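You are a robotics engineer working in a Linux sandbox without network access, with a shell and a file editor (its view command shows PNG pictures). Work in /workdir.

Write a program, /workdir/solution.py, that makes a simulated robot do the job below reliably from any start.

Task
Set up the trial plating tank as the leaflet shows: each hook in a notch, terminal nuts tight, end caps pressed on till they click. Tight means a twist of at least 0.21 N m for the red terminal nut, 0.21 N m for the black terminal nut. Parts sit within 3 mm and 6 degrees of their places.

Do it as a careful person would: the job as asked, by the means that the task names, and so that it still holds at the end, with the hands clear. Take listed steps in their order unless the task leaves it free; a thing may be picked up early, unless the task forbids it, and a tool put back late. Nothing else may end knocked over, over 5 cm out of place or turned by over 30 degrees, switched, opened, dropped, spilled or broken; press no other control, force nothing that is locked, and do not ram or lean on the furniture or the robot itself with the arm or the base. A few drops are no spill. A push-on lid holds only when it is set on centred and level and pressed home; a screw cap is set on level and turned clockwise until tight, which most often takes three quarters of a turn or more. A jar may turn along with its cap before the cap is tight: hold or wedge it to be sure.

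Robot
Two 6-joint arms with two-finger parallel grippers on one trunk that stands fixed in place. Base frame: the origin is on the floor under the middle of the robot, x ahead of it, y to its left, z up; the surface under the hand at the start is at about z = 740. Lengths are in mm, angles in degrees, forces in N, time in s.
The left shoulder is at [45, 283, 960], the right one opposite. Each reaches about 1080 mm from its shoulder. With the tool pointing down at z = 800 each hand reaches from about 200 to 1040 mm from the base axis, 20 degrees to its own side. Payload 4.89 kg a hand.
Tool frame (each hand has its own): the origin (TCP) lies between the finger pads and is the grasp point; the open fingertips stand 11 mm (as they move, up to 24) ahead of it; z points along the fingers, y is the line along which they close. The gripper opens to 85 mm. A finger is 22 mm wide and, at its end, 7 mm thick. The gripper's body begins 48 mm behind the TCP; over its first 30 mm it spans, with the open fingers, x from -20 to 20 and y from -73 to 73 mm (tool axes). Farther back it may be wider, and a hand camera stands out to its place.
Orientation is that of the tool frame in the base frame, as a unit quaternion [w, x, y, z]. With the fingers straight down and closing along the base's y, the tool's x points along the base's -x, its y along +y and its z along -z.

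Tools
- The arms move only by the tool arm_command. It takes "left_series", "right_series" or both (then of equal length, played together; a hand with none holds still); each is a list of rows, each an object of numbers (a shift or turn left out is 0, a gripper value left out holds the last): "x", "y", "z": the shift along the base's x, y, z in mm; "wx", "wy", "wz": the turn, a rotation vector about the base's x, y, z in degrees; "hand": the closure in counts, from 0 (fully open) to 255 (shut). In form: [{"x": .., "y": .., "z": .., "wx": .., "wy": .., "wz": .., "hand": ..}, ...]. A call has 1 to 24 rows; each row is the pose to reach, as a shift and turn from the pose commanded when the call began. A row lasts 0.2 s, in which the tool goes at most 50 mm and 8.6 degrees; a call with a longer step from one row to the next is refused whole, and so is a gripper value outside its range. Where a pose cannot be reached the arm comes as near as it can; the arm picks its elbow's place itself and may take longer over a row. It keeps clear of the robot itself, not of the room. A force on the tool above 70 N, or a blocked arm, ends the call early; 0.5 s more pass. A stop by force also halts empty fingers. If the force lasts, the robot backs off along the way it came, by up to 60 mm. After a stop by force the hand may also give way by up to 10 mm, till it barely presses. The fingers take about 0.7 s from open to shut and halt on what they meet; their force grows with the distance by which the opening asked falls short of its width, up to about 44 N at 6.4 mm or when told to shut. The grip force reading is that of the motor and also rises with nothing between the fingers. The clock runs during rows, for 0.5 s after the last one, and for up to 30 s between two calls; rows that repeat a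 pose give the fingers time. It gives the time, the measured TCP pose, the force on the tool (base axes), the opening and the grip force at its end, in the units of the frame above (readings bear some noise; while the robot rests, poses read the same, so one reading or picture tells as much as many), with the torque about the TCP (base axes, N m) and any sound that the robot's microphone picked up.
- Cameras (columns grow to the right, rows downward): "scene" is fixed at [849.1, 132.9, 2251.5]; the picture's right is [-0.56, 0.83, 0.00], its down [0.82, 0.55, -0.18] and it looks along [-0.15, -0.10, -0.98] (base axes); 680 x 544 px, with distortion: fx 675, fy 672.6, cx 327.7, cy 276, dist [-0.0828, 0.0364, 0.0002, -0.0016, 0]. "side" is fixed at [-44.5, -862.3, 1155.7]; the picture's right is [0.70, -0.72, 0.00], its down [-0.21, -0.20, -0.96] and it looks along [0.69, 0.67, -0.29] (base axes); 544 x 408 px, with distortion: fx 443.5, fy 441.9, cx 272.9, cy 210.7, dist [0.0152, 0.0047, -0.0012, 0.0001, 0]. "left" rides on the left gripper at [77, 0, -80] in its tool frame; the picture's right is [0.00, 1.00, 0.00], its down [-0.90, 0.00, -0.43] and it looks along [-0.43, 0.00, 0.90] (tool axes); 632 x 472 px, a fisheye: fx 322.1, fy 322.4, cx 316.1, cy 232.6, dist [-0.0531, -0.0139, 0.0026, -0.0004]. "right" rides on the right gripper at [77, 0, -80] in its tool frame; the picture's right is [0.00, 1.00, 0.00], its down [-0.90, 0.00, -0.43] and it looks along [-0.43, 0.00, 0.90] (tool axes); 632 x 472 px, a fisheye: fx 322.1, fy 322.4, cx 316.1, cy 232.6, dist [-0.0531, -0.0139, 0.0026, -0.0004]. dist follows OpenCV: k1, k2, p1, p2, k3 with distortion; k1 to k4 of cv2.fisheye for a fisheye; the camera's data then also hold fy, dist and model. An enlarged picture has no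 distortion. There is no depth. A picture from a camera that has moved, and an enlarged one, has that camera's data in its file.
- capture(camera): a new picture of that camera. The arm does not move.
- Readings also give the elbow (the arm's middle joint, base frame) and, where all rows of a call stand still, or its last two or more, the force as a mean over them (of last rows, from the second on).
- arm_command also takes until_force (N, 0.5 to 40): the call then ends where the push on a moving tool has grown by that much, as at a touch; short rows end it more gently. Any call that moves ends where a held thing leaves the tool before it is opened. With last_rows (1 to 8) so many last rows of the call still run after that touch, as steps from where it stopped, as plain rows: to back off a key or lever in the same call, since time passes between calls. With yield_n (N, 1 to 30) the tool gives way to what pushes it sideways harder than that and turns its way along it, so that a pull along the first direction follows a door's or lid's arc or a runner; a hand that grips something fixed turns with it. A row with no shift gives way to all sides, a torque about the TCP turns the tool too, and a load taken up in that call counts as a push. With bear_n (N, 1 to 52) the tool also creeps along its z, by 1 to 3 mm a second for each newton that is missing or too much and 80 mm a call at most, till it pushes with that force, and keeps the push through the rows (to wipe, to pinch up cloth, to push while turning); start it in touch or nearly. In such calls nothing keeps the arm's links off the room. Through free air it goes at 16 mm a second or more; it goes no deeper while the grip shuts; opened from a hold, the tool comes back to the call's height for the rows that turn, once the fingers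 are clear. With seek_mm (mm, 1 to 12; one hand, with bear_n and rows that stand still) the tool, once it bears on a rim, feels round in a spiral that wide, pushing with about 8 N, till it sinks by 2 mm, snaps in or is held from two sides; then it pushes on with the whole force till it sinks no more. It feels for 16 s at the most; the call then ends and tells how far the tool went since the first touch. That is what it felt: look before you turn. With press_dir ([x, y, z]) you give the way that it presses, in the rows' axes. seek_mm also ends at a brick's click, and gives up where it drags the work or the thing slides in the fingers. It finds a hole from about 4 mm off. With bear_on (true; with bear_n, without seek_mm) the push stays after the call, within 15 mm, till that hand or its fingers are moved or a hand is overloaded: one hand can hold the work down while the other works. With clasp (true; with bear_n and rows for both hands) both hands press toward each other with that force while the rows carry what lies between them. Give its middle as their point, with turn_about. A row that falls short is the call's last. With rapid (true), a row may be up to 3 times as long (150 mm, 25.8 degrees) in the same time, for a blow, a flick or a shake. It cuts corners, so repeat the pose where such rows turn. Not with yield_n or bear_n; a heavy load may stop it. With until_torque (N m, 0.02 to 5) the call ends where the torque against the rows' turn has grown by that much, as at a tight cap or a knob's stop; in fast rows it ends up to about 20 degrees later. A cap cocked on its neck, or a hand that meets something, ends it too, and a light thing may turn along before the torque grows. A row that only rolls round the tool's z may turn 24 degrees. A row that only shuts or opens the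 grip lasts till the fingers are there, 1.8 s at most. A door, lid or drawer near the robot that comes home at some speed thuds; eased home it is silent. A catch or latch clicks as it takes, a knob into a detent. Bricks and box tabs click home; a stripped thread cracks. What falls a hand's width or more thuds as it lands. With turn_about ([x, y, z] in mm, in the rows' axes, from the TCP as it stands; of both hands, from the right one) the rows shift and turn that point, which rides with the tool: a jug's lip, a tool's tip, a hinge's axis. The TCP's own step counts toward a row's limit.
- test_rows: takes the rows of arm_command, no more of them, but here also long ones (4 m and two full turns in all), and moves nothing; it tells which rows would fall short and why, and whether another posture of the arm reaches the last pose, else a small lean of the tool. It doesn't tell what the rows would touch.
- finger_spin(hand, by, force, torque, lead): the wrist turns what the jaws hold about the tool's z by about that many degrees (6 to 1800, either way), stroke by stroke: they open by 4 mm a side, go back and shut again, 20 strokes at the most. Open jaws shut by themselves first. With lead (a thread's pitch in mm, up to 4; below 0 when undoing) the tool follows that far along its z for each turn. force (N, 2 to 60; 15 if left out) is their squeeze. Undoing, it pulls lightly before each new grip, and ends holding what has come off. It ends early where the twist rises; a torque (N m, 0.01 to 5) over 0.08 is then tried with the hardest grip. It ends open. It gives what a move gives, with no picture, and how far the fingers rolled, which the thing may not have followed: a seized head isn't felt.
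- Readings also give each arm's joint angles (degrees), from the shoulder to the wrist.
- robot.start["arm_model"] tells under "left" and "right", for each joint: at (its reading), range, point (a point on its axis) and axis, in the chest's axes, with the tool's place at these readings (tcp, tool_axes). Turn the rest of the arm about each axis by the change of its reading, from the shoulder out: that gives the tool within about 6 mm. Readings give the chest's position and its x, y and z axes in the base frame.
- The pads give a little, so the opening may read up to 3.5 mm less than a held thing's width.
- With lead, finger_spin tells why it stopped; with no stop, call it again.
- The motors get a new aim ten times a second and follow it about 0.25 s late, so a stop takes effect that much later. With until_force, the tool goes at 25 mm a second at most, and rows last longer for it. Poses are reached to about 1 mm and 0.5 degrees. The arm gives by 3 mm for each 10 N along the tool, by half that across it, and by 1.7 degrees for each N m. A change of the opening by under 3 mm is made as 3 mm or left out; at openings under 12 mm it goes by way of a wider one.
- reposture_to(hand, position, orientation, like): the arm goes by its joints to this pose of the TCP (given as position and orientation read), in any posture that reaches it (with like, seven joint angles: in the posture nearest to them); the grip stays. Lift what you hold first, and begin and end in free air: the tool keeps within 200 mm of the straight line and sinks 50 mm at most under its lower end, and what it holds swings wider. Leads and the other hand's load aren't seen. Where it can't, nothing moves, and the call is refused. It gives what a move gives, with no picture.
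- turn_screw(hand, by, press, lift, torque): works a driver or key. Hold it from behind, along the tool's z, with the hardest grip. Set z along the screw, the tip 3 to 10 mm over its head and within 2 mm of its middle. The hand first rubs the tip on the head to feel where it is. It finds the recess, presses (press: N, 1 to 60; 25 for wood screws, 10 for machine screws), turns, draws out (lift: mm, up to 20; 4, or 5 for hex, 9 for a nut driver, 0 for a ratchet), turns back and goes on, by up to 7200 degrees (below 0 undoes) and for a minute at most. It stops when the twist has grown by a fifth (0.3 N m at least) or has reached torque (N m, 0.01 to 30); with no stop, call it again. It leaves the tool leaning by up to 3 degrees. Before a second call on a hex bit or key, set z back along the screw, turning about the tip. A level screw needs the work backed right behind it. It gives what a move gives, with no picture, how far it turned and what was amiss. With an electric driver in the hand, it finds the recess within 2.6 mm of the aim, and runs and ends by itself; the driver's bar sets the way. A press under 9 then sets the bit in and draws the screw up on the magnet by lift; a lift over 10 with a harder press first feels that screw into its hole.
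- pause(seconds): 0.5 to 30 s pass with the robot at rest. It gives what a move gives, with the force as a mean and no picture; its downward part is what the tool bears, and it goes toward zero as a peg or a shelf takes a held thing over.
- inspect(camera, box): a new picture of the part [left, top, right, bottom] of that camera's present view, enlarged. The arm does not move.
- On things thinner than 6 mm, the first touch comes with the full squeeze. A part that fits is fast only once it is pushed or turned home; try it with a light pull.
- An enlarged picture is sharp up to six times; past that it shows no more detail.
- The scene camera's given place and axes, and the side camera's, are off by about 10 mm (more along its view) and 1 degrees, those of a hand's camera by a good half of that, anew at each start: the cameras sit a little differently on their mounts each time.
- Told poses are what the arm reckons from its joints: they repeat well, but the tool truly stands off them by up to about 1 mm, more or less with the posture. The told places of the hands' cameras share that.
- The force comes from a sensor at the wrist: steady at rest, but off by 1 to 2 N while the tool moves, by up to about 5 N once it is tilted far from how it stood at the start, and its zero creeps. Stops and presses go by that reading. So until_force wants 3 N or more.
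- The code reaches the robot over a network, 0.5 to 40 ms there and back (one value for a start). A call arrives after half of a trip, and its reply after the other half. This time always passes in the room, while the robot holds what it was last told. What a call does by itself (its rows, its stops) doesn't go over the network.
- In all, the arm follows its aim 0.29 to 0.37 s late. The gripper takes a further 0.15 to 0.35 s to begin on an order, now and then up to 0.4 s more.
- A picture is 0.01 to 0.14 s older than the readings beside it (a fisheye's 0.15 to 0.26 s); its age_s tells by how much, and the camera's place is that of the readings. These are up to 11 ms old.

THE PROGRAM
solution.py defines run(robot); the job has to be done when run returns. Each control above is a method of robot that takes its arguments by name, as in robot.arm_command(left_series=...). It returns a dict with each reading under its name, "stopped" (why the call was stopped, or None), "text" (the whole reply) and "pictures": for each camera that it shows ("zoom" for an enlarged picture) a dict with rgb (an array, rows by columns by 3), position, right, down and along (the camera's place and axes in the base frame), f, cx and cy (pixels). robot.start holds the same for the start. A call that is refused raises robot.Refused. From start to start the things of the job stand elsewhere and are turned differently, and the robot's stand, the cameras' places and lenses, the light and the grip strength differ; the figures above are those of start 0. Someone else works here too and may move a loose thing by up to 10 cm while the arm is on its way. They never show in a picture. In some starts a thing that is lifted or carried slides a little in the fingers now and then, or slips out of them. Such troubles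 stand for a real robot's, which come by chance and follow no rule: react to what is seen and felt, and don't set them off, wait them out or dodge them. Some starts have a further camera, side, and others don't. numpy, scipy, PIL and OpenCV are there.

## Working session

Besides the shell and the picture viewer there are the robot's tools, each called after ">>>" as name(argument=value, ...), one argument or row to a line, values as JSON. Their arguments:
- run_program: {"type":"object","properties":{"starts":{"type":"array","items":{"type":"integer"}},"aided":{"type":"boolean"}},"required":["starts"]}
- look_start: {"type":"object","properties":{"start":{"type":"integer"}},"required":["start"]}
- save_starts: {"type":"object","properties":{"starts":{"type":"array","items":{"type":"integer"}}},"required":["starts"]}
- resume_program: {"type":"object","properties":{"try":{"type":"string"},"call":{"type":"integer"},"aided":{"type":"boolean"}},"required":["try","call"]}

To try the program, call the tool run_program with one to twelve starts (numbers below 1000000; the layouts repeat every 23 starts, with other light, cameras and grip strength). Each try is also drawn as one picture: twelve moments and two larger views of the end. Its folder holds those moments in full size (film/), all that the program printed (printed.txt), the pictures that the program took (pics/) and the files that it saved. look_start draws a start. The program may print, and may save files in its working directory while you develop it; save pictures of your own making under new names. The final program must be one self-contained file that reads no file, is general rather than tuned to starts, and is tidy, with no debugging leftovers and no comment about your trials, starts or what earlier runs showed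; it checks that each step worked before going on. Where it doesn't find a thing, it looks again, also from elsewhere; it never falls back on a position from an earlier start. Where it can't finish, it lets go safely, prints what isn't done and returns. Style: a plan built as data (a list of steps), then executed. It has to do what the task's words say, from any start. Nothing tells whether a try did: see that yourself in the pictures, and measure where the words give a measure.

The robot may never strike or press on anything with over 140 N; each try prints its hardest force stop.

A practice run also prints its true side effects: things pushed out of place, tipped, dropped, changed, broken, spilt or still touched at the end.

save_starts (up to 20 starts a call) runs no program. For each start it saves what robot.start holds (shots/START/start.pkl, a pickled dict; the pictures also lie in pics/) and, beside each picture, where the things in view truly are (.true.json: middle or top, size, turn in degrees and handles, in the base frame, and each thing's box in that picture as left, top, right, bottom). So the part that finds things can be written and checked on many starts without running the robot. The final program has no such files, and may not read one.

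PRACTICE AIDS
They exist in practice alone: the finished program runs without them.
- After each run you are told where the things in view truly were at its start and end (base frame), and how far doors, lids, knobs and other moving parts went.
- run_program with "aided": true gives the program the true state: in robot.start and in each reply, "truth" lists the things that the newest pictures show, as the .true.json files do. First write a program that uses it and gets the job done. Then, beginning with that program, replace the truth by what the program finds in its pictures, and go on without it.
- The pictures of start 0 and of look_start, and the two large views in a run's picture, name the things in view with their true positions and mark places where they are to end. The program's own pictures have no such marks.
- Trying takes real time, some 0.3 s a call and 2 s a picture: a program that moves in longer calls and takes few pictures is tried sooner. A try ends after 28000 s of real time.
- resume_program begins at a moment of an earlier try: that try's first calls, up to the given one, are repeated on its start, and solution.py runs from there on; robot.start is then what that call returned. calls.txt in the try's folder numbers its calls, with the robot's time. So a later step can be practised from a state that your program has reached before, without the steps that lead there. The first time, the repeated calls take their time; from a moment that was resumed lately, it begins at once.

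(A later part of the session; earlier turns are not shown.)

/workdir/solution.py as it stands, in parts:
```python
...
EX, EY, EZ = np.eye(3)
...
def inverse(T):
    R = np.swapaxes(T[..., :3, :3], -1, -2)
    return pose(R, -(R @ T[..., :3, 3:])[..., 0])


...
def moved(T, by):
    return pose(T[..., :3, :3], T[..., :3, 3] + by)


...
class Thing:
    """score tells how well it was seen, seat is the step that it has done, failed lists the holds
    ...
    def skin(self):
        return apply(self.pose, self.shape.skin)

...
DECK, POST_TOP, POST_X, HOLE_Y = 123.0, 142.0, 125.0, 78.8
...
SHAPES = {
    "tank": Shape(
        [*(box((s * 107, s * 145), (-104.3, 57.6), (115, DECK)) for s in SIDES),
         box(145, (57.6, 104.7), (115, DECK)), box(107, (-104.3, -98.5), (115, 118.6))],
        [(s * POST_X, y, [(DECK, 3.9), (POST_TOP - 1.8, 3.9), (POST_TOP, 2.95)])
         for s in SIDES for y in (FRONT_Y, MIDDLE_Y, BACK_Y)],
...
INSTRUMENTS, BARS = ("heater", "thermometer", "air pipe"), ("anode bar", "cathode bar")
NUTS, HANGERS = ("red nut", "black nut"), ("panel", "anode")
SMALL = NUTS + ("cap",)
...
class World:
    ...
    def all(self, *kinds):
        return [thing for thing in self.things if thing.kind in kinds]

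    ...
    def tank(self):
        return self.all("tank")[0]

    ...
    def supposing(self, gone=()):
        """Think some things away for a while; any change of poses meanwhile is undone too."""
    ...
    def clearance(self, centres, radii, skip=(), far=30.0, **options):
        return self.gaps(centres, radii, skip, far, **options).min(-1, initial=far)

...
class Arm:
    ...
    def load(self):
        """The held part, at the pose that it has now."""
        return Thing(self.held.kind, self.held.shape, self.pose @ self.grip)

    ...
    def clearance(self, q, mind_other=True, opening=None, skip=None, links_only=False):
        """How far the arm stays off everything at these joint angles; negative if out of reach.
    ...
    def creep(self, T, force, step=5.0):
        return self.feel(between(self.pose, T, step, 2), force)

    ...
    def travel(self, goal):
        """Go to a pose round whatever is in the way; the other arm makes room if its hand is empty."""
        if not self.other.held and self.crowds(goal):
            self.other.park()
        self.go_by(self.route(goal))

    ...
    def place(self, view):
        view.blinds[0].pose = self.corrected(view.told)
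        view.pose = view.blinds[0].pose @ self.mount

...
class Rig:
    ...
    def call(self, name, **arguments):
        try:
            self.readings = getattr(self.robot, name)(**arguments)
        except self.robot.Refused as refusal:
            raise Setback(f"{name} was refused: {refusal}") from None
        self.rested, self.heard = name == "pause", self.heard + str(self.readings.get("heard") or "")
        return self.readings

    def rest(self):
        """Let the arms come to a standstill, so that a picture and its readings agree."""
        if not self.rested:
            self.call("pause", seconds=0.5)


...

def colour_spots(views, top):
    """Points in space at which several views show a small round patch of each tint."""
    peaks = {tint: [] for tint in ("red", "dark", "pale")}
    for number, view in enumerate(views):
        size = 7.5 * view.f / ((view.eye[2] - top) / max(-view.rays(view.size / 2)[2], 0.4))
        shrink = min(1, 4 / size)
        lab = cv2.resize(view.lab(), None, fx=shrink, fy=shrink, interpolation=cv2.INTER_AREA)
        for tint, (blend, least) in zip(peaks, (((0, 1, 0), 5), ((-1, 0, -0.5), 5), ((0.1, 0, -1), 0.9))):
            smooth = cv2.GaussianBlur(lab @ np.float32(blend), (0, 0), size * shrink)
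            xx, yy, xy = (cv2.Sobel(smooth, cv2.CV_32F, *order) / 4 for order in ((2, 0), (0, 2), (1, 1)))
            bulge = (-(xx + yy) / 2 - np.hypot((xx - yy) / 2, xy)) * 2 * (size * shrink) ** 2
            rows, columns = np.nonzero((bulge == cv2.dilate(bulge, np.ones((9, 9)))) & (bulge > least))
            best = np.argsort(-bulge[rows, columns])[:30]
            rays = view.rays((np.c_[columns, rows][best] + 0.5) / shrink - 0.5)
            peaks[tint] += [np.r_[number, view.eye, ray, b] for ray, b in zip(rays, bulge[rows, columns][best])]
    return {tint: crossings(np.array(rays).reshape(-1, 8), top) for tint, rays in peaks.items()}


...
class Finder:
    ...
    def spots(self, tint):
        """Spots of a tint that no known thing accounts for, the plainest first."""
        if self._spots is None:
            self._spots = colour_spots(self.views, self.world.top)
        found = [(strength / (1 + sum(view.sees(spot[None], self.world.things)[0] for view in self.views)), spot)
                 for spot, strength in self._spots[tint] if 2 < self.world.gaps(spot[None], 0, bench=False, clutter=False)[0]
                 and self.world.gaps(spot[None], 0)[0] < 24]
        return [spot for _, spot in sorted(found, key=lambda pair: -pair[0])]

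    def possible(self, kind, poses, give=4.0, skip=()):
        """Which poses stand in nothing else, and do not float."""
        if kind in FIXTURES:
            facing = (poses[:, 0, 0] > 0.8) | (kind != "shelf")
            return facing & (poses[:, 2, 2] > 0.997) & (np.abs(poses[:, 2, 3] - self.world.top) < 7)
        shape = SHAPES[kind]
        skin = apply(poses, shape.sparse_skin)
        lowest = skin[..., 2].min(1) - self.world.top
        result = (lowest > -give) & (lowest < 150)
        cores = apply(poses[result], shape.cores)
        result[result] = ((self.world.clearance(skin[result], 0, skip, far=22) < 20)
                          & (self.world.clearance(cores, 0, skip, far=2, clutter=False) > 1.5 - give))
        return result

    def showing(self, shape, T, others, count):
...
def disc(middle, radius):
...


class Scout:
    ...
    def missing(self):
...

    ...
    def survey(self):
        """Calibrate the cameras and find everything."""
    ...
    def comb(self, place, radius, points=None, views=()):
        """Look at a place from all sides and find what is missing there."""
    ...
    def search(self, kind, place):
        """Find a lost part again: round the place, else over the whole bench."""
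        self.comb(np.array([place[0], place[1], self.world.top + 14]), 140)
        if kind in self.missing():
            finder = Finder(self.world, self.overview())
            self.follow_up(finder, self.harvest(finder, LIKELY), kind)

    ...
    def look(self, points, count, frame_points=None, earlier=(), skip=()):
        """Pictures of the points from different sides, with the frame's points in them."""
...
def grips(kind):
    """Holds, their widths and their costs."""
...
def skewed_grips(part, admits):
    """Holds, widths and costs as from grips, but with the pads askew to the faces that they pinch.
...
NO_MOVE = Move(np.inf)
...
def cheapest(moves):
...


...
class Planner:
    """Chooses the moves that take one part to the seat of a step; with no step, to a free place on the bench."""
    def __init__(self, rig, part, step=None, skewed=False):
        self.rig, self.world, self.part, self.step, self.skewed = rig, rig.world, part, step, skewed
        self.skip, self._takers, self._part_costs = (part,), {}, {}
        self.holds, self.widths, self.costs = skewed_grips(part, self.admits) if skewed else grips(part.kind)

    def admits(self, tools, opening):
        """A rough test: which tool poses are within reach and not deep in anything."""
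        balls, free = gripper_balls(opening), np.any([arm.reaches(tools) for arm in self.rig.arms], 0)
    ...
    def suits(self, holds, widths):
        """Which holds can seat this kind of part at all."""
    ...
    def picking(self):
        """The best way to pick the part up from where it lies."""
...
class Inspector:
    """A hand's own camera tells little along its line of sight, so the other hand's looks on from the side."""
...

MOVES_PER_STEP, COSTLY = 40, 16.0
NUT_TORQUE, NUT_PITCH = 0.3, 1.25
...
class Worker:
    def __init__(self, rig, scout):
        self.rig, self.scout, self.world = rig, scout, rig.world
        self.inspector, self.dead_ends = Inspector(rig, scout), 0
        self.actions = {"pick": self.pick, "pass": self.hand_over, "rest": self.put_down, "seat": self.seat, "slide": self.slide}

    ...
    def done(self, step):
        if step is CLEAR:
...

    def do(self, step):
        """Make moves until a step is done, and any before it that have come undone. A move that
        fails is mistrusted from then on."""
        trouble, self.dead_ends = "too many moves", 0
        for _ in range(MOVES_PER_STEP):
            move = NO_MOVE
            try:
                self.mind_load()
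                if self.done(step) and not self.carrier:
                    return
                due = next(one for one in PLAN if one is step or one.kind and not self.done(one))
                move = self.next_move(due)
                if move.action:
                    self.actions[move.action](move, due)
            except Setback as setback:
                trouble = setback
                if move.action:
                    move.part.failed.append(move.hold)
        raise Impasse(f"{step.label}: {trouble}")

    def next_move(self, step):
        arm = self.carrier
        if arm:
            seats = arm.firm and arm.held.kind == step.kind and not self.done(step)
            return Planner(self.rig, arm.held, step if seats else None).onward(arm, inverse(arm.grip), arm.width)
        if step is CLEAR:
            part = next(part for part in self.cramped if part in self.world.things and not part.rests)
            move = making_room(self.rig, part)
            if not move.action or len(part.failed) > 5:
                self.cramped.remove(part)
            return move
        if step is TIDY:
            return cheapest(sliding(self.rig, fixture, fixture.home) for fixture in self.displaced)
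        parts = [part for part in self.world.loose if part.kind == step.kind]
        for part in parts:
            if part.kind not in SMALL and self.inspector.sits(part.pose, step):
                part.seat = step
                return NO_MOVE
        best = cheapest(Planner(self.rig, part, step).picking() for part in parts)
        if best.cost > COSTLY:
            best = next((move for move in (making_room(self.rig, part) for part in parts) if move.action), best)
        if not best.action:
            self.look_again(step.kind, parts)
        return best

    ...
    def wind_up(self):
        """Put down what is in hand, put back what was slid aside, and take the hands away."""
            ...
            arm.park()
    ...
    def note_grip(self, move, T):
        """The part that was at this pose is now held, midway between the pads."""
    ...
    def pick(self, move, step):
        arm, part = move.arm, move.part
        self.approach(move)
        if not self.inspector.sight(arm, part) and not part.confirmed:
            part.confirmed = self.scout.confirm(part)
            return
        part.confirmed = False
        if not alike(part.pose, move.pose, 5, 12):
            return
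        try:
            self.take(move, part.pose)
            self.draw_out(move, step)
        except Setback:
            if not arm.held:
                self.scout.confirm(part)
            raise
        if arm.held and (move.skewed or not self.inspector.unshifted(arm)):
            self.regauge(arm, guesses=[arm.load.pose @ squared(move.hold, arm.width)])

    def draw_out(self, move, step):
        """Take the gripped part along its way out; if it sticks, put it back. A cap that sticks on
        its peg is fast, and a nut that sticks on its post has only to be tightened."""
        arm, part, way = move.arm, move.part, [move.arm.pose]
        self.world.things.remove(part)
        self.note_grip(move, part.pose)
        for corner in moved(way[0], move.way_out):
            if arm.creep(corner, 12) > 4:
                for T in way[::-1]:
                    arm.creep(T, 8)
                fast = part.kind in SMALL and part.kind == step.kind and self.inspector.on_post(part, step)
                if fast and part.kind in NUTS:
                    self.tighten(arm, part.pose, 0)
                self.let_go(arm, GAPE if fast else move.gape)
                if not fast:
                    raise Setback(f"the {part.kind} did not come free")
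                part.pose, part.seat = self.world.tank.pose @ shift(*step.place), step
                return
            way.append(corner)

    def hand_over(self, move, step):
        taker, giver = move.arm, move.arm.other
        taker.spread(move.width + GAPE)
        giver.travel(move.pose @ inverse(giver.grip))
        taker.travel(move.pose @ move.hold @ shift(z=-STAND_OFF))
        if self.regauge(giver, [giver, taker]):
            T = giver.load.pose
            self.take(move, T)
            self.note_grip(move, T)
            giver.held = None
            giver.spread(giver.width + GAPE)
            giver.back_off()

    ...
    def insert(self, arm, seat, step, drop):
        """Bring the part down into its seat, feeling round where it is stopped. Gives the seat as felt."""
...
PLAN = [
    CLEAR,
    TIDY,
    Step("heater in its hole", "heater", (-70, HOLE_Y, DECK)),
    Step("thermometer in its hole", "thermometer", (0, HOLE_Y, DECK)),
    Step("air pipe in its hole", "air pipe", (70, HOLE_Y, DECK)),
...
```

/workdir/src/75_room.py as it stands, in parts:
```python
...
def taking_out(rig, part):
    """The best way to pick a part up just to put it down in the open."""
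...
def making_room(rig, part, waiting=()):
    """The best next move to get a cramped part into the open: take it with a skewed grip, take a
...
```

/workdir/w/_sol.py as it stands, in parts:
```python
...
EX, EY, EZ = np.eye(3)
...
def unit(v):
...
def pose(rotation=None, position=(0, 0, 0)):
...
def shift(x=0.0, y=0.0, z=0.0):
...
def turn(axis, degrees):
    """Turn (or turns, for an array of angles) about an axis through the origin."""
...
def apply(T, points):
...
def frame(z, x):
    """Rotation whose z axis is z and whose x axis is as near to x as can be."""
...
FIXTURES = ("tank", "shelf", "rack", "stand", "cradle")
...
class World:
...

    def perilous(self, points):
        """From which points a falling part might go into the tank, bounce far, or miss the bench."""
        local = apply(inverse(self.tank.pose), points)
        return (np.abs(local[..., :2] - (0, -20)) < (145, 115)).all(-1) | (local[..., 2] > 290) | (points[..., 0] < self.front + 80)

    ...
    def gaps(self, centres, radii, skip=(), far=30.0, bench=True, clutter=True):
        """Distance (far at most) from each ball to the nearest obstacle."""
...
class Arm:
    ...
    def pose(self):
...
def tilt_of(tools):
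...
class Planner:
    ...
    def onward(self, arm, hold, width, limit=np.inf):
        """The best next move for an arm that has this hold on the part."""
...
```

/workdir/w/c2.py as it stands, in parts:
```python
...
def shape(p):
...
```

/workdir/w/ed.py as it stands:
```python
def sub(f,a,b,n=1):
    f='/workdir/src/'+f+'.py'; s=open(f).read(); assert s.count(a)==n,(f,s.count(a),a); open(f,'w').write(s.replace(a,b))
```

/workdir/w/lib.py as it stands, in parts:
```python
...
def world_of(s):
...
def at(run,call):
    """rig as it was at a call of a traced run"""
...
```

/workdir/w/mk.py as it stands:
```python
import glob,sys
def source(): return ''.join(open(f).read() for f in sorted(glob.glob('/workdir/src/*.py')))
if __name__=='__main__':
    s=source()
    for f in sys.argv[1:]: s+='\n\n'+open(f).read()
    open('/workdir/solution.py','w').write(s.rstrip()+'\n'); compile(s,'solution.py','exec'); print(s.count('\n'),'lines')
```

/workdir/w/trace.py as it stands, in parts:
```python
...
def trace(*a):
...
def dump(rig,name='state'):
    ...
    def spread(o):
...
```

View /workdir/w/a.png

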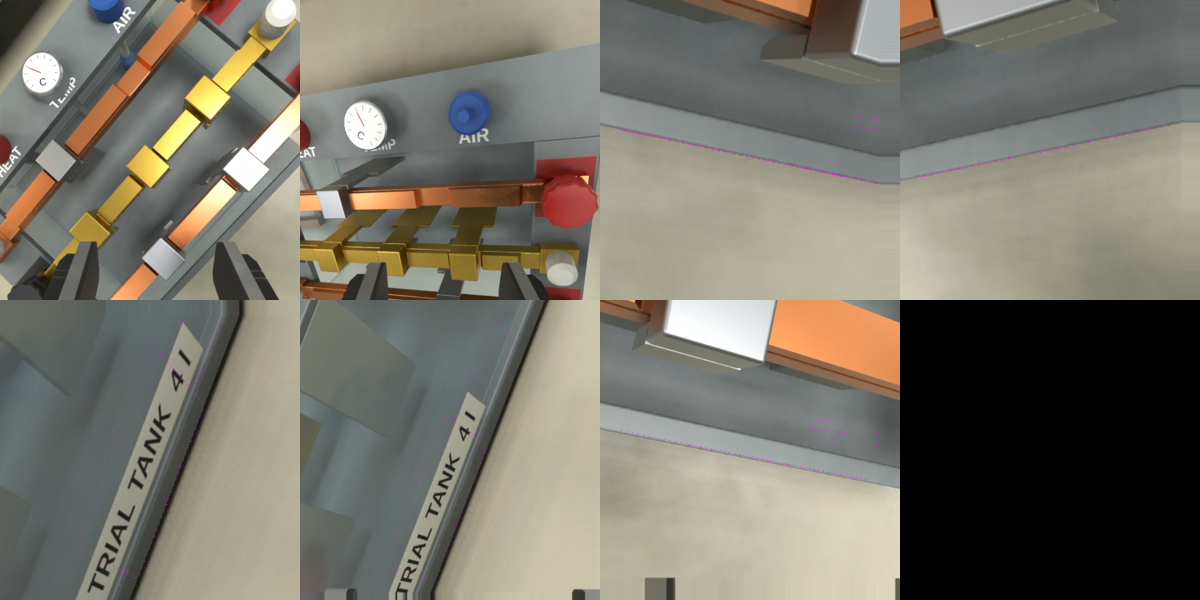

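```bash
cd /workdir/w; export OMP_NUM_THREADS=1 OPENBLAS_NUM_THREADS=1; sed -n '1,/^class Thing/p' ../src/10_shape.py; cat > e4.py <<'E'
from lib import *
rig=at('022_start29',1440)
p=[p for p in rig.world.loose if p.kind=='anode'][0]
def frac(W,p): return (W.gaps(apply(p.pose,p.shape.sparse_skin),0,[p],3,bench=False,clutter=False)<-1).mean()
print(frac(rig.world,p))
out=[]
for s in range(23):
    W=world_of(s).world; out+=[(round(frac(W,p),2),s,p.kind) for p in W.loose]
print(sorted(out)[-12:])
E
python3 e4.py | sed 's/np.float64//g'
```

```text
# ---------------------------------------------------------------------------------------------
# Shapes: unions of boxes and of turned profiles along the local z axis
# ---------------------------------------------------------------------------------------------

def box(x, y, z):
    """Box from three spans; a single number is a half width."""
    return np.array([(-s, s) if np.isscalar(s) else sorted(s) for s in (x, y, z)], float).T


def rectangle(x, y, z):
    (x0, y0, _), (x1, y1, _) = box(x, y, 0)
    corners = [(x0, y0, z), (x1, y0, z), (x1, y1, z), (x0, y1, z)]
    return [(corners[i - 1], corners[i]) for i in range(4)]


def spread(low, high, pitch):
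    n = max(1, int(round((high - low) / pitch)))
    return low + (np.arange(n) + 0.5) * (high - low) / n


class Shape:
    """boxes and rounds (x, y, [(z, radius), ...]) are solid; marks and rings (x, y, z, radius)
    are further edges on their faces; glass is solid too, but shows no edges worth following.
    A fit must find edges both above and below the height of the neck."""

    def __init__(self, boxes=(), rounds=(), marks=(), rings=(), glass=(), pitch=3.0, grain=2.5, neck=-1.0):
        self.neck = neck
        self.boxes = np.array(list(boxes) + list(glass)).reshape(-1, 2, 3)
        self.drums = np.array([(x, y, z0, z1, min(r0, r1), max(r0, r1)) for x, y, profile in rounds
                               for (z0, r0), (z1, r1) in zip(profile, profile[1:]) if z1 > z0]).reshape(-1, 6)
        lines = [np.array(m, float) for m in marks] + [e for b in boxes for e in self._real_edges(b)]
        self.lines = np.array(lines).reshape(-1, 2, 3)
        samples = [(a + unit(b - a) * s, unit(b - a)) for a, b in self.lines if norm(b - a) > 2.5
                   for s in spread(0.7, norm(b - a) - 0.7, pitch)]
        circles = list(rings) + [(x, y, z, r) for x, y, profile in rounds for z, r in profile if r > 1.6]
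        for x, y, z, r in circles:
            samples += [((x, y, z) + r * bearing(a), bearing(a + 90))
                        for a in spread(0, 360, min(30, np.degrees(pitch / r)))]
        self.points, self.tangents = np.array(samples).reshape(-1, 2, 3).transpose(1, 0, 2)
        self.flanks = np.array([(x, y, z, np.interp(z, (z0, z1), (r0, r1))) for x, y, profile in rounds
                                for (z0, r0), (z1, r1) in zip(profile, profile[1:]) if z1 - z0 > 4 * abs(r1 - r0) + 2
                                for z in spread(z0 + 0.5, z1 - 0.5, min(pitch, 3))]).reshape(-1, 4)
        hull = [box((x - r, x + r), (y - r, y + r), (z0, z1)) for x, y, z0, z1, _, r in self.drums]
        corners = np.array(list(self.boxes) + hull).reshape(-1, 3)
        self.bounds = np.array([corners.min(0), corners.max(0)])
        self.middle, self.radius = self.bounds.mean(0), norm(self.bounds[1] - self.bounds[0]) / 2
        self.cores = np.array([np.average(b, 0, (1 - s, s)) for b in self.boxes for s in (0.35, 0.65)] + [
            (x + dx, y, (z0 + z1) / 2) for x, y, z0, z1, r, _ in self.drums if r > 8.5 for dx in (-r / 3, r / 3)])
        self.skin, self.sparse_skin = self.surface(grain), self.surface(3 * grain)

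    def _real_edges(self, b):
        """The stretches of a box's edges along which the whole shape has a corner."""
        for axis in range(3):
            u, v = (axis + 1) % 3, (axis + 2) % 3
            cuts = np.unique(np.clip(self.boxes[:, :, axis], b[0, axis], b[1, axis]))
            for i, j in itertools.product((0, 1), repeat=2):
                line = np.zeros((len(cuts), 3))
                line[:, axis], line[:, u], line[:, v] = cuts, b[i, u], b[j, v]
                filled = sum(self.distance((line[1:] + line[:-1]) / 2 + np.eye(3)[u] * du + np.eye(3)[v] * dv) < 0
                             for du in (-0.1, 0.1) for dv in (-0.1, 0.1))
                flips = np.nonzero(np.diff(np.r_[0, filled % 2, 0]))[0]
                yield from (line[[start, stop]] for start, stop in flips.reshape(-1, 2))

    def surface(self, grain):
        """Points over the surface, about four grains apart."""
        points = []
        for b in self.boxes:
            steps = [np.linspace(lo, hi, 2 + int((hi - lo) / (4 * grain))) for lo, hi in b.T]
            grid = np.array(list(itertools.product(*steps)))
            points += list(grid[((grid == b[0]) | (grid == b[1])).any(1)])
        for x, y, z0, z1, _, r in self.drums:
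            points += [(x, y, z) + r * bearing(a) for z in np.linspace(z0, z1, 2 + int((z1 - z0) / (3 * grain)))
                       for a in range(0, 360, 30 if r > 8 else 90)]
        return np.array(points)

    def distance(self, points):
        """Signed distance of points (in the shape's frame) from its surface."""
        p = np.asarray(points, np.float32)
        x, y, z = p[..., 0], p[..., 1], p[..., 2]
        best = np.full(p.shape[:-1], 1e6, np.float32)
        gaps = [[np.abs(v - float(lo + hi) / 2) - float(hi - lo) / 2 for v, lo, hi in zip((x, y, z), *b)]
                for b in self.boxes]
        gaps += [[np.hypot(x - cx, y - cy) - r, np.abs(z - (z0 + z1) / 2) - (z1 - z0) / 2]
                 for cx, cy, z0, z1, _, r in self.drums.tolist()]
        for gap in gaps:
            outside = np.sqrt(sum(np.maximum(g, 0) ** 2 for g in gap))
            best = np.minimum(best, outside + np.minimum(np.maximum.reduce(gap), 0))
        return best

    def hides(self, points, eye, inset=0.25):
        """Which sight lines from the points to the eye (both in the shape's frame) cross the shape."""
        d = eye - points
        d[np.abs(d) < 1e-9] = 1e-9
        hidden = np.zeros(len(points), bool)
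        if len(self.boxes):
            start, way = np.ascontiguousarray(points.T)[:, None], np.ascontiguousarray(d.T)[:, None]
            a, b = ((self.boxes[:, end].T[..., None] + inward - start) / way for end, inward in enumerate((inset, -inset)))
            enter, leave = np.minimum(a, b).max(0), np.maximum(a, b).min(0)
            hidden |= (np.maximum(enter, 0) < np.minimum(leave, 1)).any(0)
        if len(self.drums):
            x, y, z0, z1, r, _ = self.drums.T[:, :, None]
            a, b = (z0 + 0.1 - points[:, 2]) / d[:, 2], (z1 - 0.1 - points[:, 2]) / d[:, 2]
            enter, leave = np.maximum(np.minimum(a, b), 0), np.minimum(np.maximum(a, b), 1)
            px, py = points[:, 0] - x, points[:, 1] - y
            t = np.clip(-(px * d[:, 0] + py * d[:, 1]) / (d[:, 0] ** 2 + d[:, 1] ** 2), enter, leave)
            hidden |= ((enter < leave) & (np.hypot(px + t * d[:, 0], py + t * d[:, 1]) < r - inset)).any(0)
        return hidden

    def outline(self, eye):
        """Points and tangents of the edges that an eye (in the shape's frame) sees."""
        points, tangents = self.points, self.tangents
        if len(self.flanks):
            axis, r = self.flanks[:, :3], self.flanks[:, 3:]
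            toward = (eye - axis) * (1, 1, 0)
            c = np.minimum(r / np.maximum(norm(toward), 1e-6)[:, None], 1)
            near, side = axis + unit(toward) * r * c, cross(EZ, unit(toward)) * r * np.sqrt(1 - c * c)
            points = np.vstack([points, near + side, near - side])
            tangents = np.vstack([tangents, np.tile(EZ, (2 * len(axis), 1))])
        seen = ~self.hides(points, eye) & (np.abs(dot(unit(eye - points), tangents)) < 0.96)
        return points[seen], tangents[seen]


@dataclass(eq=False)
class Thing:
0.3076923076923077
[((0.0), 22, 'cap'), ((0.0), 22, 'cap'), ((0.0), 22, 'cathode bar'), ((0.0), 22, 'heater'), ((0.0), 22, 'panel'), ((0.0), 22, 'panel'), ((0.0), 22, 'panel'), ((0.0), 22, 'red nut'), ((0.0), 22, 'red nut'), ((0.0), 22, 'thermometer'), ((0.01), 2, 'panel'), ((0.02), 12, 'thermometer')]
```

```bash
cd /workdir; export OMP_NUM_THREADS=1 OPENBLAS_NUM_THREADS=1; python3 - <<'E'
import sys,re; sys.path.insert(0,'w')
from ed import sub
sub('55_detect','''        cores = apply(poses[result], shape.cores)
        result[result] = ((self.world.clearance(skin[result], 0, skip, far=22) < 20)
                          & (self.world.clearance(cores, 0, skip, far=2, clutter=False) > 1.5 - give))
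        return result
''','''        cores, gaps = apply(poses[result], shape.cores), self.world.gaps(skin[result], 0, skip, far=22)
        result[result] = ((gaps.min(1) < 20) & ((gaps < 1.5 - give).mean(1) < 0.2)
                          & (self.world.clearance(cores, 0, skip, far=2, clutter=False) > 1.5 - give))
        return result
''')
sub('55_detect','''    peaks = {tint: [] for tint in ("red", "dark", "pale")}
''','''    peaks = {tint: [] for tint in BLENDS}
''')
sub('55_detect','''        for tint, (blend, least) in zip(peaks, (((0, 1, 0), 5), ((-1, 0, -0.5), 5), ((0.1, 0, -1), 0.9))):
''','''        for tint, (blend, least) in BLENDS.items():
''')
sub('55_detect','''def colour_spots(views, top):''','''BLENDS = {  # the blend of L, a and b in which a tint stands out, and by how much at least
    "red": ((0, 1, 0), 5), "dark": ((-1, 0, -0.5), 5), "pale": ((0.1, 0, -1), 0.9), "bright": ((1, 0, -0.5), 4)}


def colour_spots(views, top):''')
sub('55_detect','''            self._spots = colour_spots(self.views, self.world.top)
''','''            self._spots = colour_spots(self.views, self.world.top)
            self._spots["pale"] += [pair for pair in self._spots["bright"] if self.world.in_tank(pair[0], 40)]
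''')
sub('30_world','''    def perilous(self''','''    def in_tank(self, point, height=DECK - 15):
        return bool((np.abs(apply(inverse(self.tank.pose), point)) < (118, 96, height)).all())

    @property
    def sunken(self):
        return [part for part in self.loose if self.in_tank(part.middle)]

    def perilous(self''')
sub('60_scout','''        """Find a lost part again: round the place, else over the whole bench."""
        self.comb(np.array([place[0], place[1], self.world.top + 14]), 140)
''','''        """Find a lost part again: round the place, else in the tank, else over the whole bench."""
        self.comb(np.array([place[0], place[1], self.world.top + 14]), 140)
        if kind in self.missing():
            floor = apply(self.world.tank.pose, [(x, y, 22) for x in range(-105, 106, 35) for y in range(-85, 81, 33)])
            self.comb(floor.mean(0), 125, floor, self.look(floor, 7, disc(floor.mean(0), 125)))
''')
sub('70_grips','''        self.holds, self.widths, self.costs = skewed_grips(part, self.admits) if skewed else grips(part.kind)
''','''        self.holds, self.widths, self.costs = skewed_grips(part, self.admits) if skewed else grips(part.kind)
        if part.seat and part.kind in SMALL:
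            self.costs = np.where(self.suits(self.holds, self.widths), self.costs, np.inf)
''')
open('src/75_room.py','a').write('''def fishing(rig, part, step):
    """The best next move to get a part out of the tank. What bars the way is taken off, the last first."""
    move = Planner(rig, part, step if part.kind == step.kind else None).picking()
    move = move if move.action else making_room(rig, part)
    covers = [thing for one in PLAN[::-1] for thing in rig.world.all(*BARS, *SMALL, *HANGERS) if thing.seat is one]
    if move.action or not covers:
        return move
    with rig.world.supposing(covers):
        worthwhile = taking_out(rig, part).action
    return Planner(rig, covers[0]).picking() if worthwhile else NO_MOVE


''')
sub('75_room','''    move = move if move.action else making_room(rig, part)
''','''    move = move if move.action else taking_out(rig, part)
''')
sub('80_work','''            seats = arm.firm and arm.held.kind == step.kind and not self.done(step)
''','''            seats = arm.firm and arm.held.kind == step.kind and not self.done(step) and not self.world.sunken
''')
sub('80_work','''        best = cheapest(Planner(self.rig, part, step).picking() for part in parts)
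        if best.cost > COSTLY:
            best = next((move for move in (making_room(self.rig, part) for part in parts) if move.action), best)
''','''        if self.world.sunken:
            parts = self.world.sunken
            best = cheapest(fishing(self.rig, part, step) for part in parts)
        else:
            best = cheapest(Planner(self.rig, part, step).picking() for part in parts)
            if best.cost > COSTLY:
                best = next((move for move in (making_room(self.rig, part) for part in parts) if move.action), best)
''')
sub('80_work','''        arm, part, way = move.arm, move.part, [move.arm.pose]
        self.world.things.remove(part)
        self.note_grip(move, part.pose)
        for corner in moved(way[0], move.way_out):
            if arm.creep(corner, 12) > 4:
''','''        arm, part = move.arm, move.part
        self.world.things.remove(part)
        self.note_grip(move, part.pose)
        if part.seat:
            self.unfasten(arm)
        way = [arm.pose]
        for corner in moved(way[0], move.way_out):
            if arm.creep(corner, 12) > 4:
''')
sub('80_work','''    def hand_over(self''','''    def unfasten(self, arm):
        """Free the gripped part of its seat: a cap is pulled off and a nut unscrewed."""
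        arm.held.seat = None
        if arm.held.kind == "cap":
            arm.creep(moved(arm.pose, 25 * EZ), 40, 2)
        for _ in range(4 if arm.held.kind in NUTS else 0):
            self.rig.call("finger_spin", hand=arm.name, by=-1050, force=40, torque=1, lead=-NUT_PITCH)
            if arm.opening < arm.width + 1:
                break
        arm.spread(0)

    def hand_over(self''')
sub('80_work','MOVES_PER_STEP, COSTLY = 40, 16.0','MOVES_PER_STEP, COSTLY = 40, 16.0')
sub('80_work','''        trouble, self.dead_ends = "too many moves", 0
        for _ in range(MOVES_PER_STEP):
            move = NO_MOVE
''','''        trouble, self.dead_ends, moves = "too many moves", 0, 0
        while moves < MOVES_PER_STEP + 8 * self.unseated:
            move, moves = NO_MOVE, moves + 1
''')
sub('80_work','''        self.inspector, self.dead_ends = Inspector(rig, scout), 0
''','''        self.inspector, self.dead_ends, self.unseated = Inspector(rig, scout), 0, 0
''')
sub('80_work','''        arm.held.seat = None
''','''        arm.held.seat, self.unseated = None, min(self.unseated + 1, 30)
''')
E
cat > w/x2.py <<'E'

def run(robot):
    import glob
    cfg=_json.load(open('/workdir/w/resume.json')); import os
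    s=int(os.getcwd().split('start')[-1].split('_')[0]); c=cfg[str(s)]
    d='/workdir/runs/'+c['run']; now=robot.start
    class R:
        Refused=robot.Refused; start=_pickle.load(open(f'/workdir/shots/{s%23}/start.pkl','rb'))
        def __getattr__(self,n): return getattr(robot,n)
    rig=Rig(R()); _RIG[:]=[rig]; f=open(d+'/snaps.pkl','rb'); S=None
    while True:
        try: x=_pickle.load(f)
        except EOFError: break
        if x['call']>c['call']: break
        if 'things' in x: S=x
        last=x
    base=_pickle.load(open(d+'/survey.pkl','rb')); rig.world.top=base['top']; rig.world.clutter=cKDTree(base['clutter'])
    def mk(t): return Thing(t['kind'],SHAPES[t['kind']],t['pose'],t['score'],None if t['seat'] is None else PLAN[t['seat']],False,t['failed'],t['rests'],t['home'])
    rig.world.things=[mk(t) for t in S['things']]; rig.readings=last['readings']; _CALLS[0]=c['call']
    for a,cal,h in zip(rig.arms,base['cal'],last['arms']):
        a.mount,a.zeros=cal; a.held=None if h[0] is None else mk(h[0]); a.grip,a.width,a.firm=h[1:]
    rig.rested=False; rig.rest(); dump(rig,'survey')
    scout=Scout(rig); worker=Worker(rig,scout); worker.cramped=[]
    try:
        if 'drop' in c:
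            a=worker.carrier; L=a.load; goal=apply(rig.world.tank.pose,c['drop'])
            a.travel(moved(a.pose,goal-L.middle)); a.spread(a.width+25); rig.call('pause',seconds=1); a.spread(0)
        for step in PLAN[2:c.get('to',99)]: worker.do(step)
    except (Setback,Impasse) as t: print('Stopped',t)
    except Exception: trace(_tb.format_exc()); print(_tb.format_exc()[-400:])
    worker.wind_up(); print([s.label for s in PLAN[2:c.get('to',99)] if not worker.done(s)])
    dump(rig); print(int(_time.time()-_T0),int(_time.process_time()),_CALLS[0]); trace('END')
E
echo '{"42":{"run":"022_start42","call":655,"to":14},"36":{"run":"022_start36","call":1190,"to":11}}' > w/resume.json; python3 w/mk.py w/trace.py w/x2.py; python3 -m pyflakes solution.py 2>&1 | head; sed -n '1188,1191p' runs/022_start36/calls.txt;  python3 w/calls.py 022_start36 1187 1191 right | cut -c1-150
```

```text
2964 lines
python3.13: No module named pyflakes
1188 2305.3 s inspect
1189 2308.1 s arm_command
1190 2309.1 s pause
1191 2312.7 s arm_command
1187 pause {'seconds': 0.5} r[425.1 175.4 840.7] z[  -1    1 -100] o27.1 F[ 0.3 -0.4 -0.7] q[ 47  37   0  86 123  89 116]  
1189 arm_c {} r[583.4  70.4 938. ] z[  9  10 -99] o0.0 F[ 0.2 -0.8  0.3] q[ 32  30   0  84 122  88  57] stopped in row 11 (right hand): the held thing
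1190 pause {'seconds': 0.5} r[583.4  70.3 937.8] z[  9  10 -99] o0.0 F[ 0.6 -0.6  0.1] q[ 32  30   0  84 122  88  57]  
1191 arm_c {'until_force': 12} r[ 576.9   63.5 1007.4] z[  9  10 -99] o0.0 F[ 0.6 -0.3  0.3] q[ 32  26   0  80 113  88  57]  
```

>>> resume_program(
  try="022_start42",
  call=655,
)

```text
start 42: the program ran to its end; ended at 5623 s after 1461 calls; force stops 0; side effects: none; picture: runs/023_start42/film.png
truly, at the start (base frame, mm): trial tank middle [639.0, -92.0, 811.0], turned 170.0 degrees; anode bar middle [787.0, 71.0, 761.0], turned 0.0 degrees; nickel anode middle [851.0, -171.0, 745.0], turned -154.0 degrees; nickel anode middle [880.0, -615.0, 745.0], turned 30.0 degrees; cathode bar middle [775.0, 172.0, 761.0], turned -1.0 degrees; brass test panel middle [511.0, -341.0, 744.0], turned -63.0 degrees; brass test panel middle [666.0, -530.0, 744.0], turned 2.0 degrees; brass test panel middle [559.0, -448.0, 744.0], turned 130.0 degrees; anode bar middle [774.0, 130.0, 761.0], turned -1.0 degrees; nickel anode middle [692.0, -232.0, 745.0], turned 79.0 degrees; nickel anode middle [821.0, -585.0, 763.0], turned -85.0 degrees; immersion heater middle [804.0, 256.0, 820.0], turned -114.0 degrees; stem thermometer middle [573.0, 248.0, 750.0], turned -12.0 degrees; air pipe middle [751.0, 279.0, 817.0], turned -114.0 degrees; red terminal nut middle [680.0, -376.0, 751.0], turned -163.0 degrees; end cap middle [694.0, -327.0, 749.0], turned 140.0 degrees
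truly, at the end (base frame, mm): trial tank middle [637.0, -93.0, 811.0], turned 170.0 degrees; anode bar middle [651.0, -20.0, 870.0], turned -10.0 degrees; nickel anode middle [851.0, -171.0, 745.0], turned -154.0 degrees; nickel anode middle [880.0, -615.0, 745.0], turned 30.0 degrees; cathode bar middle [642.0, -68.0, 870.0], turned 170.0 degrees; brass test panel middle [511.0, -341.0, 744.0], turned -63.0 degrees; brass test panel middle [666.0, -530.0, 744.0], turned 2.0 degrees; brass test panel middle [559.0, -448.0, 744.0], turned 130.0 degrees; anode bar middle [632.0, -118.0, 870.0], turned -10.0 degrees; nickel anode middle [400.0, 200.0, 745.0], turned 112.0 degrees; nickel anode middle [821.0, -585.0, 763.0], turned -85.0 degrees; immersion heater middle [692.0, -184.0, 833.0], turned 175.0 degrees; stem thermometer middle [624.0, -171.0, 822.0], turned -32.0 degrees; air pipe middle [554.0, -159.0, 830.0], turned 104.0 degrees; red terminal nut middle [527.0, 3.0, 884.0], turned 100.0 degrees; end cap middle [518.0, -47.0, 882.0], turned 173.0 degrees
[]
3319 525 2116
```

```bash
cd /workdir; export OMP_NUM_THREADS=1 OPENBLAS_NUM_THREADS=1; python3 w/tr.py '023*'; grep -E "> (pick|put_down)|spin|HEARD|touch (40|12)|!" runs/023_start42/trace.txt | cut -c1-130 | head -70
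```

```text
023_start42  #0<LOAD right 0.00 18.00 <cap [756,-140,916] z[0.0,0.0,1.0] s0.00>>(SEARCH)(comb)[[<cap [700,-119,762] z[-0.92,-0.39,-0.02] s0.54>]] .. #11 k<HEARD pop>r(cf) k<HEARD pop>r(cf) k<c792 finger_spin it has come off its thread and is still held>r(cf) k<c828 finger_spin it has come off its thread and is still held>r(cf) k<c864 finger_spin it has come off its thread and is still held>r(cf) kr(cf) kr(cf) kr(cf) kr(cf) ks1, ks1, ks0, ks8,T ks8,T ks8,T ks4,* ks4,* kr<unshi F 0.35 n62><g2 0.37 0.37 [-0.1,0.5,0.6,0.5,0.2,-0.0] n63>(cf) k<unshi T 0.42 n65>r<unshi T 0.41 n66>(cf) kr<unshi T 0.42 n69>(cf) kr<unshi T 0.41 n72>(cf) kr<unshi T 0.41 n75>(cf) kr<unshi T 0.41 n78>(cf) k<unshi F 0.40 n80>r<unshi F 0.38 n82>(cf) kr<unshi T 0.42 n86>(cf) kr<unshi F 0.40 n89><g2 0.38 0.40 [-0.2,0.4,0.6,0.4,0.1,-0.0] n90>(cf) k<unshi T 0.41 n92>r<unshi T 0.41 n93>(cf) k<unshi T 0.41 n95>r<unshi T 0.41 n96>(cf) kr<unshi F 0.38 n99><g2 0.36 0.38 [-0.0,0.3,0.6,0.4,0.0,-0.0] n100>(cf) kr(cf) k<unshi F 0.37 n105><g2 0.33 0.37 [0.0,0.0,0.0,0.0,0.0,0.0] n106>r(cf) k<unshi T 0.41 n108>r<unshi F 0.40 n109><g2 0.34 0.38 [-0.4,0.6,0.4,0.3,0.1,0.0] n110>(cf) kr<unshi T 0.42 n113>(cf) kr(cf) kr(cf) kr(cf) k<unshi F 0.39 n124><g2 0.37 0.42 [0.2,3.5,0.5,0.4,-0.1,0.0] n125>r<unshi T 0.42 n126>(cf) k<unshi F 0.37 n128>r<unshi F 0.34 n130><g2 0.39 0.43 [0.0,0.4,0.5,0.4,0.1,-0.0] n131>(cf) kr<unshi F 0.39 n134><g2 0.33 0.37 [1.3,7.0,0.2,0.2,0.1,-30.1] n135>r<unshi F 0.37 n136><g2 0.36 0.58 [2.2,-6.4,0.5,0.4,0.1,20.0] n137>r(cf) kr(cf) kr(cf) kr<unshi F 0.39 n147><g2 0.34 0.37 [-0.5,0.9,0.3,0.1,0.1,-0.0] n148>(cf) k<unshi F 0.39 n150><g2 0.33 0.36 [0.0,0.0,0.0,0.0,0.0,0.0] n151>r(cf) kr(cf) ks4,* #-1 END@5622
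1751 c717 > pick pick cap r c5.6 w18 tip[0, 0, 7] rel0 tilt0 at[519, -46, 872] back end cap
1781 c727  HEARD pop
1787 c731 > put_down rest cap r c4.5 w18 tip[0, 0, 8] rel0 tilt0 at[395, 25, 740] middle end cap
1817 c748 > pick pick cap r c5.6 w18 tip[0, 0, 7] rel0 tilt0 at[774, -42, 872] middle end cap
1841 c758  HEARD pop
1847 c762 > put_down rest cap r c4.5 w18 tip[0, 0, 7] rel0 tilt0 at[395, -100, 740] front end cap
1876 c779 > pick pick red nut l c5.3 w27 tip[0, 0, 7] rel0 tilt0 at[511, -95, 872] front end cap
1978 c790  spin -990.00
2043 c791  spin -720.00
2091 c792  STOPPED finger_spin it has come off its thread and is still held
2091 c792  spin -540.00
2097 c796 > put_down rest red nut l c4.5 w27 tip[0, 0, 6] rel0 tilt0 at[470, 400, 740] back red nut
2125 c813 > pick pick black nut r c5.3 w27 tip[0, 0, 7] rel0 tilt0 at[765, -91, 872] back red nut
2220 c825  spin -760.00
2288 c826  spin -720.00
2353 c827  spin -720.00
2372 c828  STOPPED finger_spin it has come off its thread and is still held
2372 c828  spin -180.00
2377 c832 > put_down rest black nut r c4.5 w27 tip[0, 0, 6] rel0 tilt0 at[470, 100, 740] black nut
2415 c850 > pick pick red nut l c5.3 w27 tip[0, 0, 7] rel0 tilt0 at[528, 3, 872] black nut
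2519 c862  spin -880.00
2585 c863  spin -720.00
2649 c864  STOPPED finger_spin it has come off its thread and is still held
2649 c864  spin -720.00
2654 c868 > put_down rest red nut l c4.5 w27 tip[0, 0, 7] rel1 tilt1 at[545, 300, 740] front red nut
2685 c885 > pick pick anode bar r c6.2 w13 tip[0, 0, -3] rel0 tilt0 at[634, -118, 863] front red nut
2719 c899 > put_down rest anode bar r c5.5 w13 tip[0, 0, -3] rel0 tilt0 at[395, -250, 743] back anode bar
2745 c915 > pick pick cathode bar r c6.0 w13 tip[-18, 0, -3] rel0 tilt0 at[642, -69, 862] back anode bar
2778 c929 > put_down rest cathode bar r c5.0 w13 tip[-18, 0, -4] rel0 tilt0 at[395, -500, 743] cathode bar
2810 c946 > pick pick anode bar l c5.6 w13 tip[2, 0, 1] rel15 tilt15 at[651, -19, 862] cathode bar
2843 c960 > put_down rest anode bar l c4.7 w13 tip[2, 0, 1] rel15 tilt15 at[395, 325, 740] front anode bar
2868 c976 > pick pick cap r c10.7 w18 tip[1, -1, 9] rel90 tilt29 at[708, -115, 762] front anode bar
2893 c990 > put_down rest cap r c9.0 w18 tip[1, -1, 9] rel90 tilt0 at[415, -182, 749] front anode bar
2924 c1007 > pick pick anode bar r c0.9 w13 tip[0, 0, 1] rel0 tilt0 at[396, -250, 740] front anode bar
2971 c1034 > pick pick cathode bar r c1.2 w13 tip[1, 0, 4] rel15 tilt15 at[397, -501, 740] cathode bar
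3021 c1061 > pick pick anode bar l c1.0 w13 tip[2, 0, 1] rel15 tilt15 at[395, 326, 740] back anode bar
3070 c1089 > pick pick red nut l c0.8 w27 tip[0, 0, 7] rel0 tilt0 at[470, 400, 740] front red nut
3126 c1114  spin 150.00
3192 c1116  spin 910.00
3258 c1120  spin 900.00
3296 c1124  STOPPED finger_spin the twist at the wrist rose to the torque asked for
3296 c1124  spin 202.00
3301 c1126 > pick pick black nut r c0.8 w27 tip[0, 0, 7] rel0 tilt1 at[470, 99, 739] black nut
3358 c1151  spin 150.00
3423 c1153  spin 910.00
3489 c1157  spin 900.00
3526 c1159  STOPPED finger_spin the twist at the wrist rose to the torque asked for
3526 c1159  spin 227.00
3530 c1161 > pick pick red nut l c0.8 w27 tip[0, 0, 7] rel0 tilt1 at[545, 300, 740] back red nut
3586 c1185  spin 150.00
3652 c1186  spin 900.00
3716 c1187  spin 900.00
3753 c1189  STOPPED finger_spin the twist at the wrist rose to the torque asked for
3753 c1189  spin 227.00
3757 c1191 > pick pick cap r c1.6 w18 tip[0, 0, 7] rel0 tilt0 at[396, -100, 739] front end cap
3828 c1220  HEARD snap
3830 c1222 > pick pick cap r c1.6 w18 tip[0, 0, 7] rel0 tilt0 at[396, 25, 740] middle end cap
3891 c1249  HEARD snap
3893 c1251 > pick pick cap r c11.8 w18 tip[4, -6, 9] rel90 tilt1 at[415, -183, 749] back end cap
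3920 c1264 > put_down rest cap r c11.0 w18 tip[4, -6, 9] rel90 tilt0 at[386, 26, 749] back end cap
3956 c1285 > pick pick cap r c13.8 w18 tip[4, -6, 9] rel90 tilt0 at[387, 26, 748] back end cap
3984 c1298 > put_down rest cap r c13.0 w18 tip[4, -6, 9] rel90 tilt0 at[386, 26, 749] back end cap
4006 c1314 > pick pick cap r c15.8 w18 tip[4, -6, 9] rel90 tilt0 at[387, 26, 748] back end cap
4032 c1326 > put_down rest cap r c15.0 w18 tip[3, -6, 9] rel90 tilt0 at[386, 26, 749] back end cap
4054 c1342 > pick pick cap r c9.8 w18 tip[4, -6, 9] rel90 tilt1 at[386, 26, 748] back end cap
4088 c1354 > put_down rest cap r c17.0 w18 tip[4, -6, 9] rel90 tilt0 at[386, 26, 749] back end cap
4110 c1370 > pick pick cap r c9.8 w18 tip[4, -6, 9] rel90 tilt0 at[387, 25, 748] back end cap
4144 c1382 > put_down rest cap r c19.0 w18 tip[4, -6, 9] rel90 tilt0 at[386, 26, 749] back end cap
4166 c1398 > pick pick cap r c9.8 w18 tip[4, -6, 9] rel90 tilt0 at[387, 27, 748] back end cap
4199 c1410 > put_down rest cap r c21.0 w18 tip[3, -7, 9] rel90 tilt0 at[386, 26, 749] back end cap
```

View /workdir/runs/023_start42/film.png

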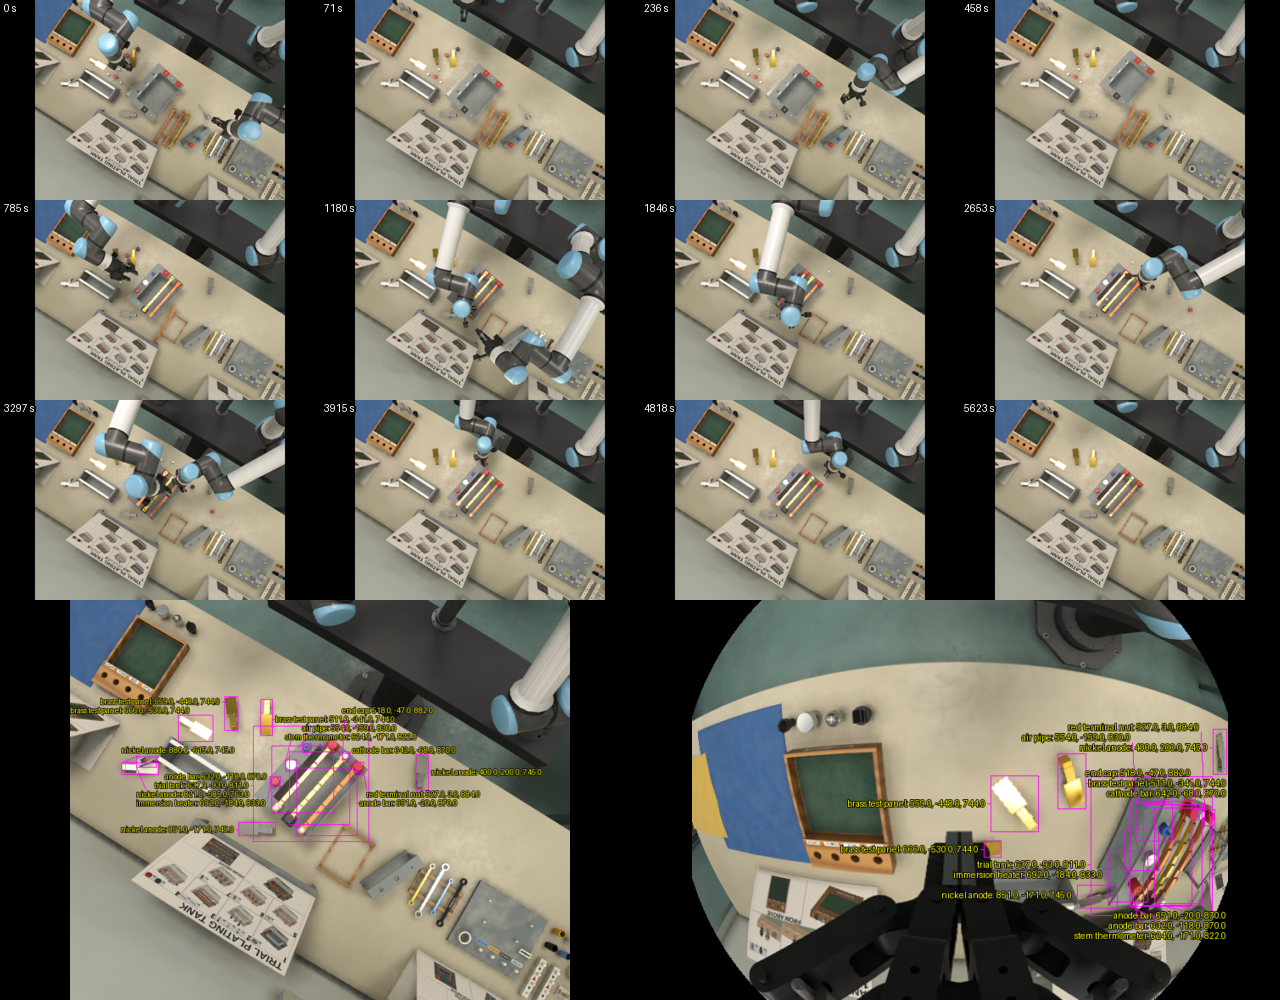

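```bash
cd /workdir/w; export OMP_NUM_THREADS=1 OPENBLAS_NUM_THREADS=1; python3 lib.py; cat > p5.py <<'E'
from lib import *
rng=np.random.default_rng(int(sys.argv[1]))
def lying(kind,down,W,place,yaw):
    sh=SHAPES[kind]; L=pose(frame(-unit(down),(0.6,0.1,0.8)).T)@shift(*-sh.middle); L=moved(L,EZ*(-apply(L,sh.skin)[:,2].min()))
    return moved(turn(EZ,yaw)@L,(*place,W.top))
cases=[(n,d) for n in (11,8) for d in (EX,EZ)]+[(8,(1,0,-1.1)),(3,EZ),(3,(1,0,-0.138)),(2,(1,0,-.068)),(4,(1,0,-.047)),(5,EZ),(5,EY),(6,-EY)]+[(n,d) for n in (14,19) for d in ((0,-89,-20.5),EY,(47.5,0,9))]
for s in map(int,sys.argv[2:]):
  out=[]
  for n,d in cases:
    rig=world_of(s); W=rig.world; step=PLAN[n]; W.things=[t for t in W.things if t.kind in FIXTURES+('leaflet',)]
    for st in PLAN[2:n]: W.things.append(Thing(st.kind,SHAPES[st.kind],W.tank.pose@shift(*st.place),1,st))
    while True:
        place=(rng.uniform(W.front+150,W.front+500),rng.uniform(-400,300))
        p=Thing(step.kind,SHAPES[step.kind],lying(step.kind,np.array(d,float),W,place,rng.uniform(0,360)))
        if W.clearance(p.skin,0,far=80,bench=False)>50: break
    W.things.append(p); code=''; t=time.time()
    for it in range(5):
        m=Planner(rig,p,step).picking()
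        if not m.action: m=taking_out(rig,p); code+='K'
        if not m.action: code+='X'; break
        W.things.remove(p); m.arm.held=p; o=Planner(rig,p,None if m.skewed else step).onward(m.arm,m.hold,m.width); m.arm.held=None; W.things.append(p)
        code+=o.action[0]+'%d'%tilt_of(m.hold).round()
        if o.action!='rest': break
        p.pose=o.pose; p.rests+=1; code+='(%.1f)'%p.pose[2,2]
    out.append(f'{step.kind[:5]}{np.round(d).astype(int).tolist()}:{code}'.replace(' ',''))
  print(s,' '.join(out),flush=True)
E
timeout 500 python3 p5.py 0 42 > o1.txt & timeout 500 python3 p5.py 1 29 > o2.txt; wait; cat o1.txt o2.txt
```

```text
42 cap[1,0,0]:r60(1.0)s0 cap[0,0,1]:r180(-1.0)r180(-1.0)r180(-1.0)r180(-1.0)r180(-1.0) redn[1,0,0]:p135 redn[0,0,1]:p165 redn[1,0,-1]:s0 therm[0,0,1]:p165 therm[1,0,0]:s30 heate[1,0,0]:s45 airp[1,0,0]:s45 anode[0,0,1]:p165 anode[0,1,0]:p90 catho[0,-1,0]:p90 panel[0,-89,-20]:p75 panel[0,1,0]:p105 panel[48,0,9]:p90 anode[0,-89,-20]:p75 anode[0,1,0]:p105 anode[48,0,9]:p90
29 cap[1,0,0]:r45(1.0)s0 cap[0,0,1]:p180 redn[1,0,0]:p135 redn[0,0,1]:p165 redn[1,0,-1]:r45(1.0)s0 therm[0,0,1]:p180 therm[1,0,0]:s30 heate[1,0,0]:s45 airp[1,0,0]:s45 anode[0,0,1]:p165 anode[0,1,0]:p90 catho[0,-1,0]:p90 panel[0,-89,-20]:p75 panel[0,1,0]:p105 panel[48,0,9]:s45 anode[0,-89,-20]:p75 anode[0,1,0]:p105 anode[48,0,9]:p90
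```

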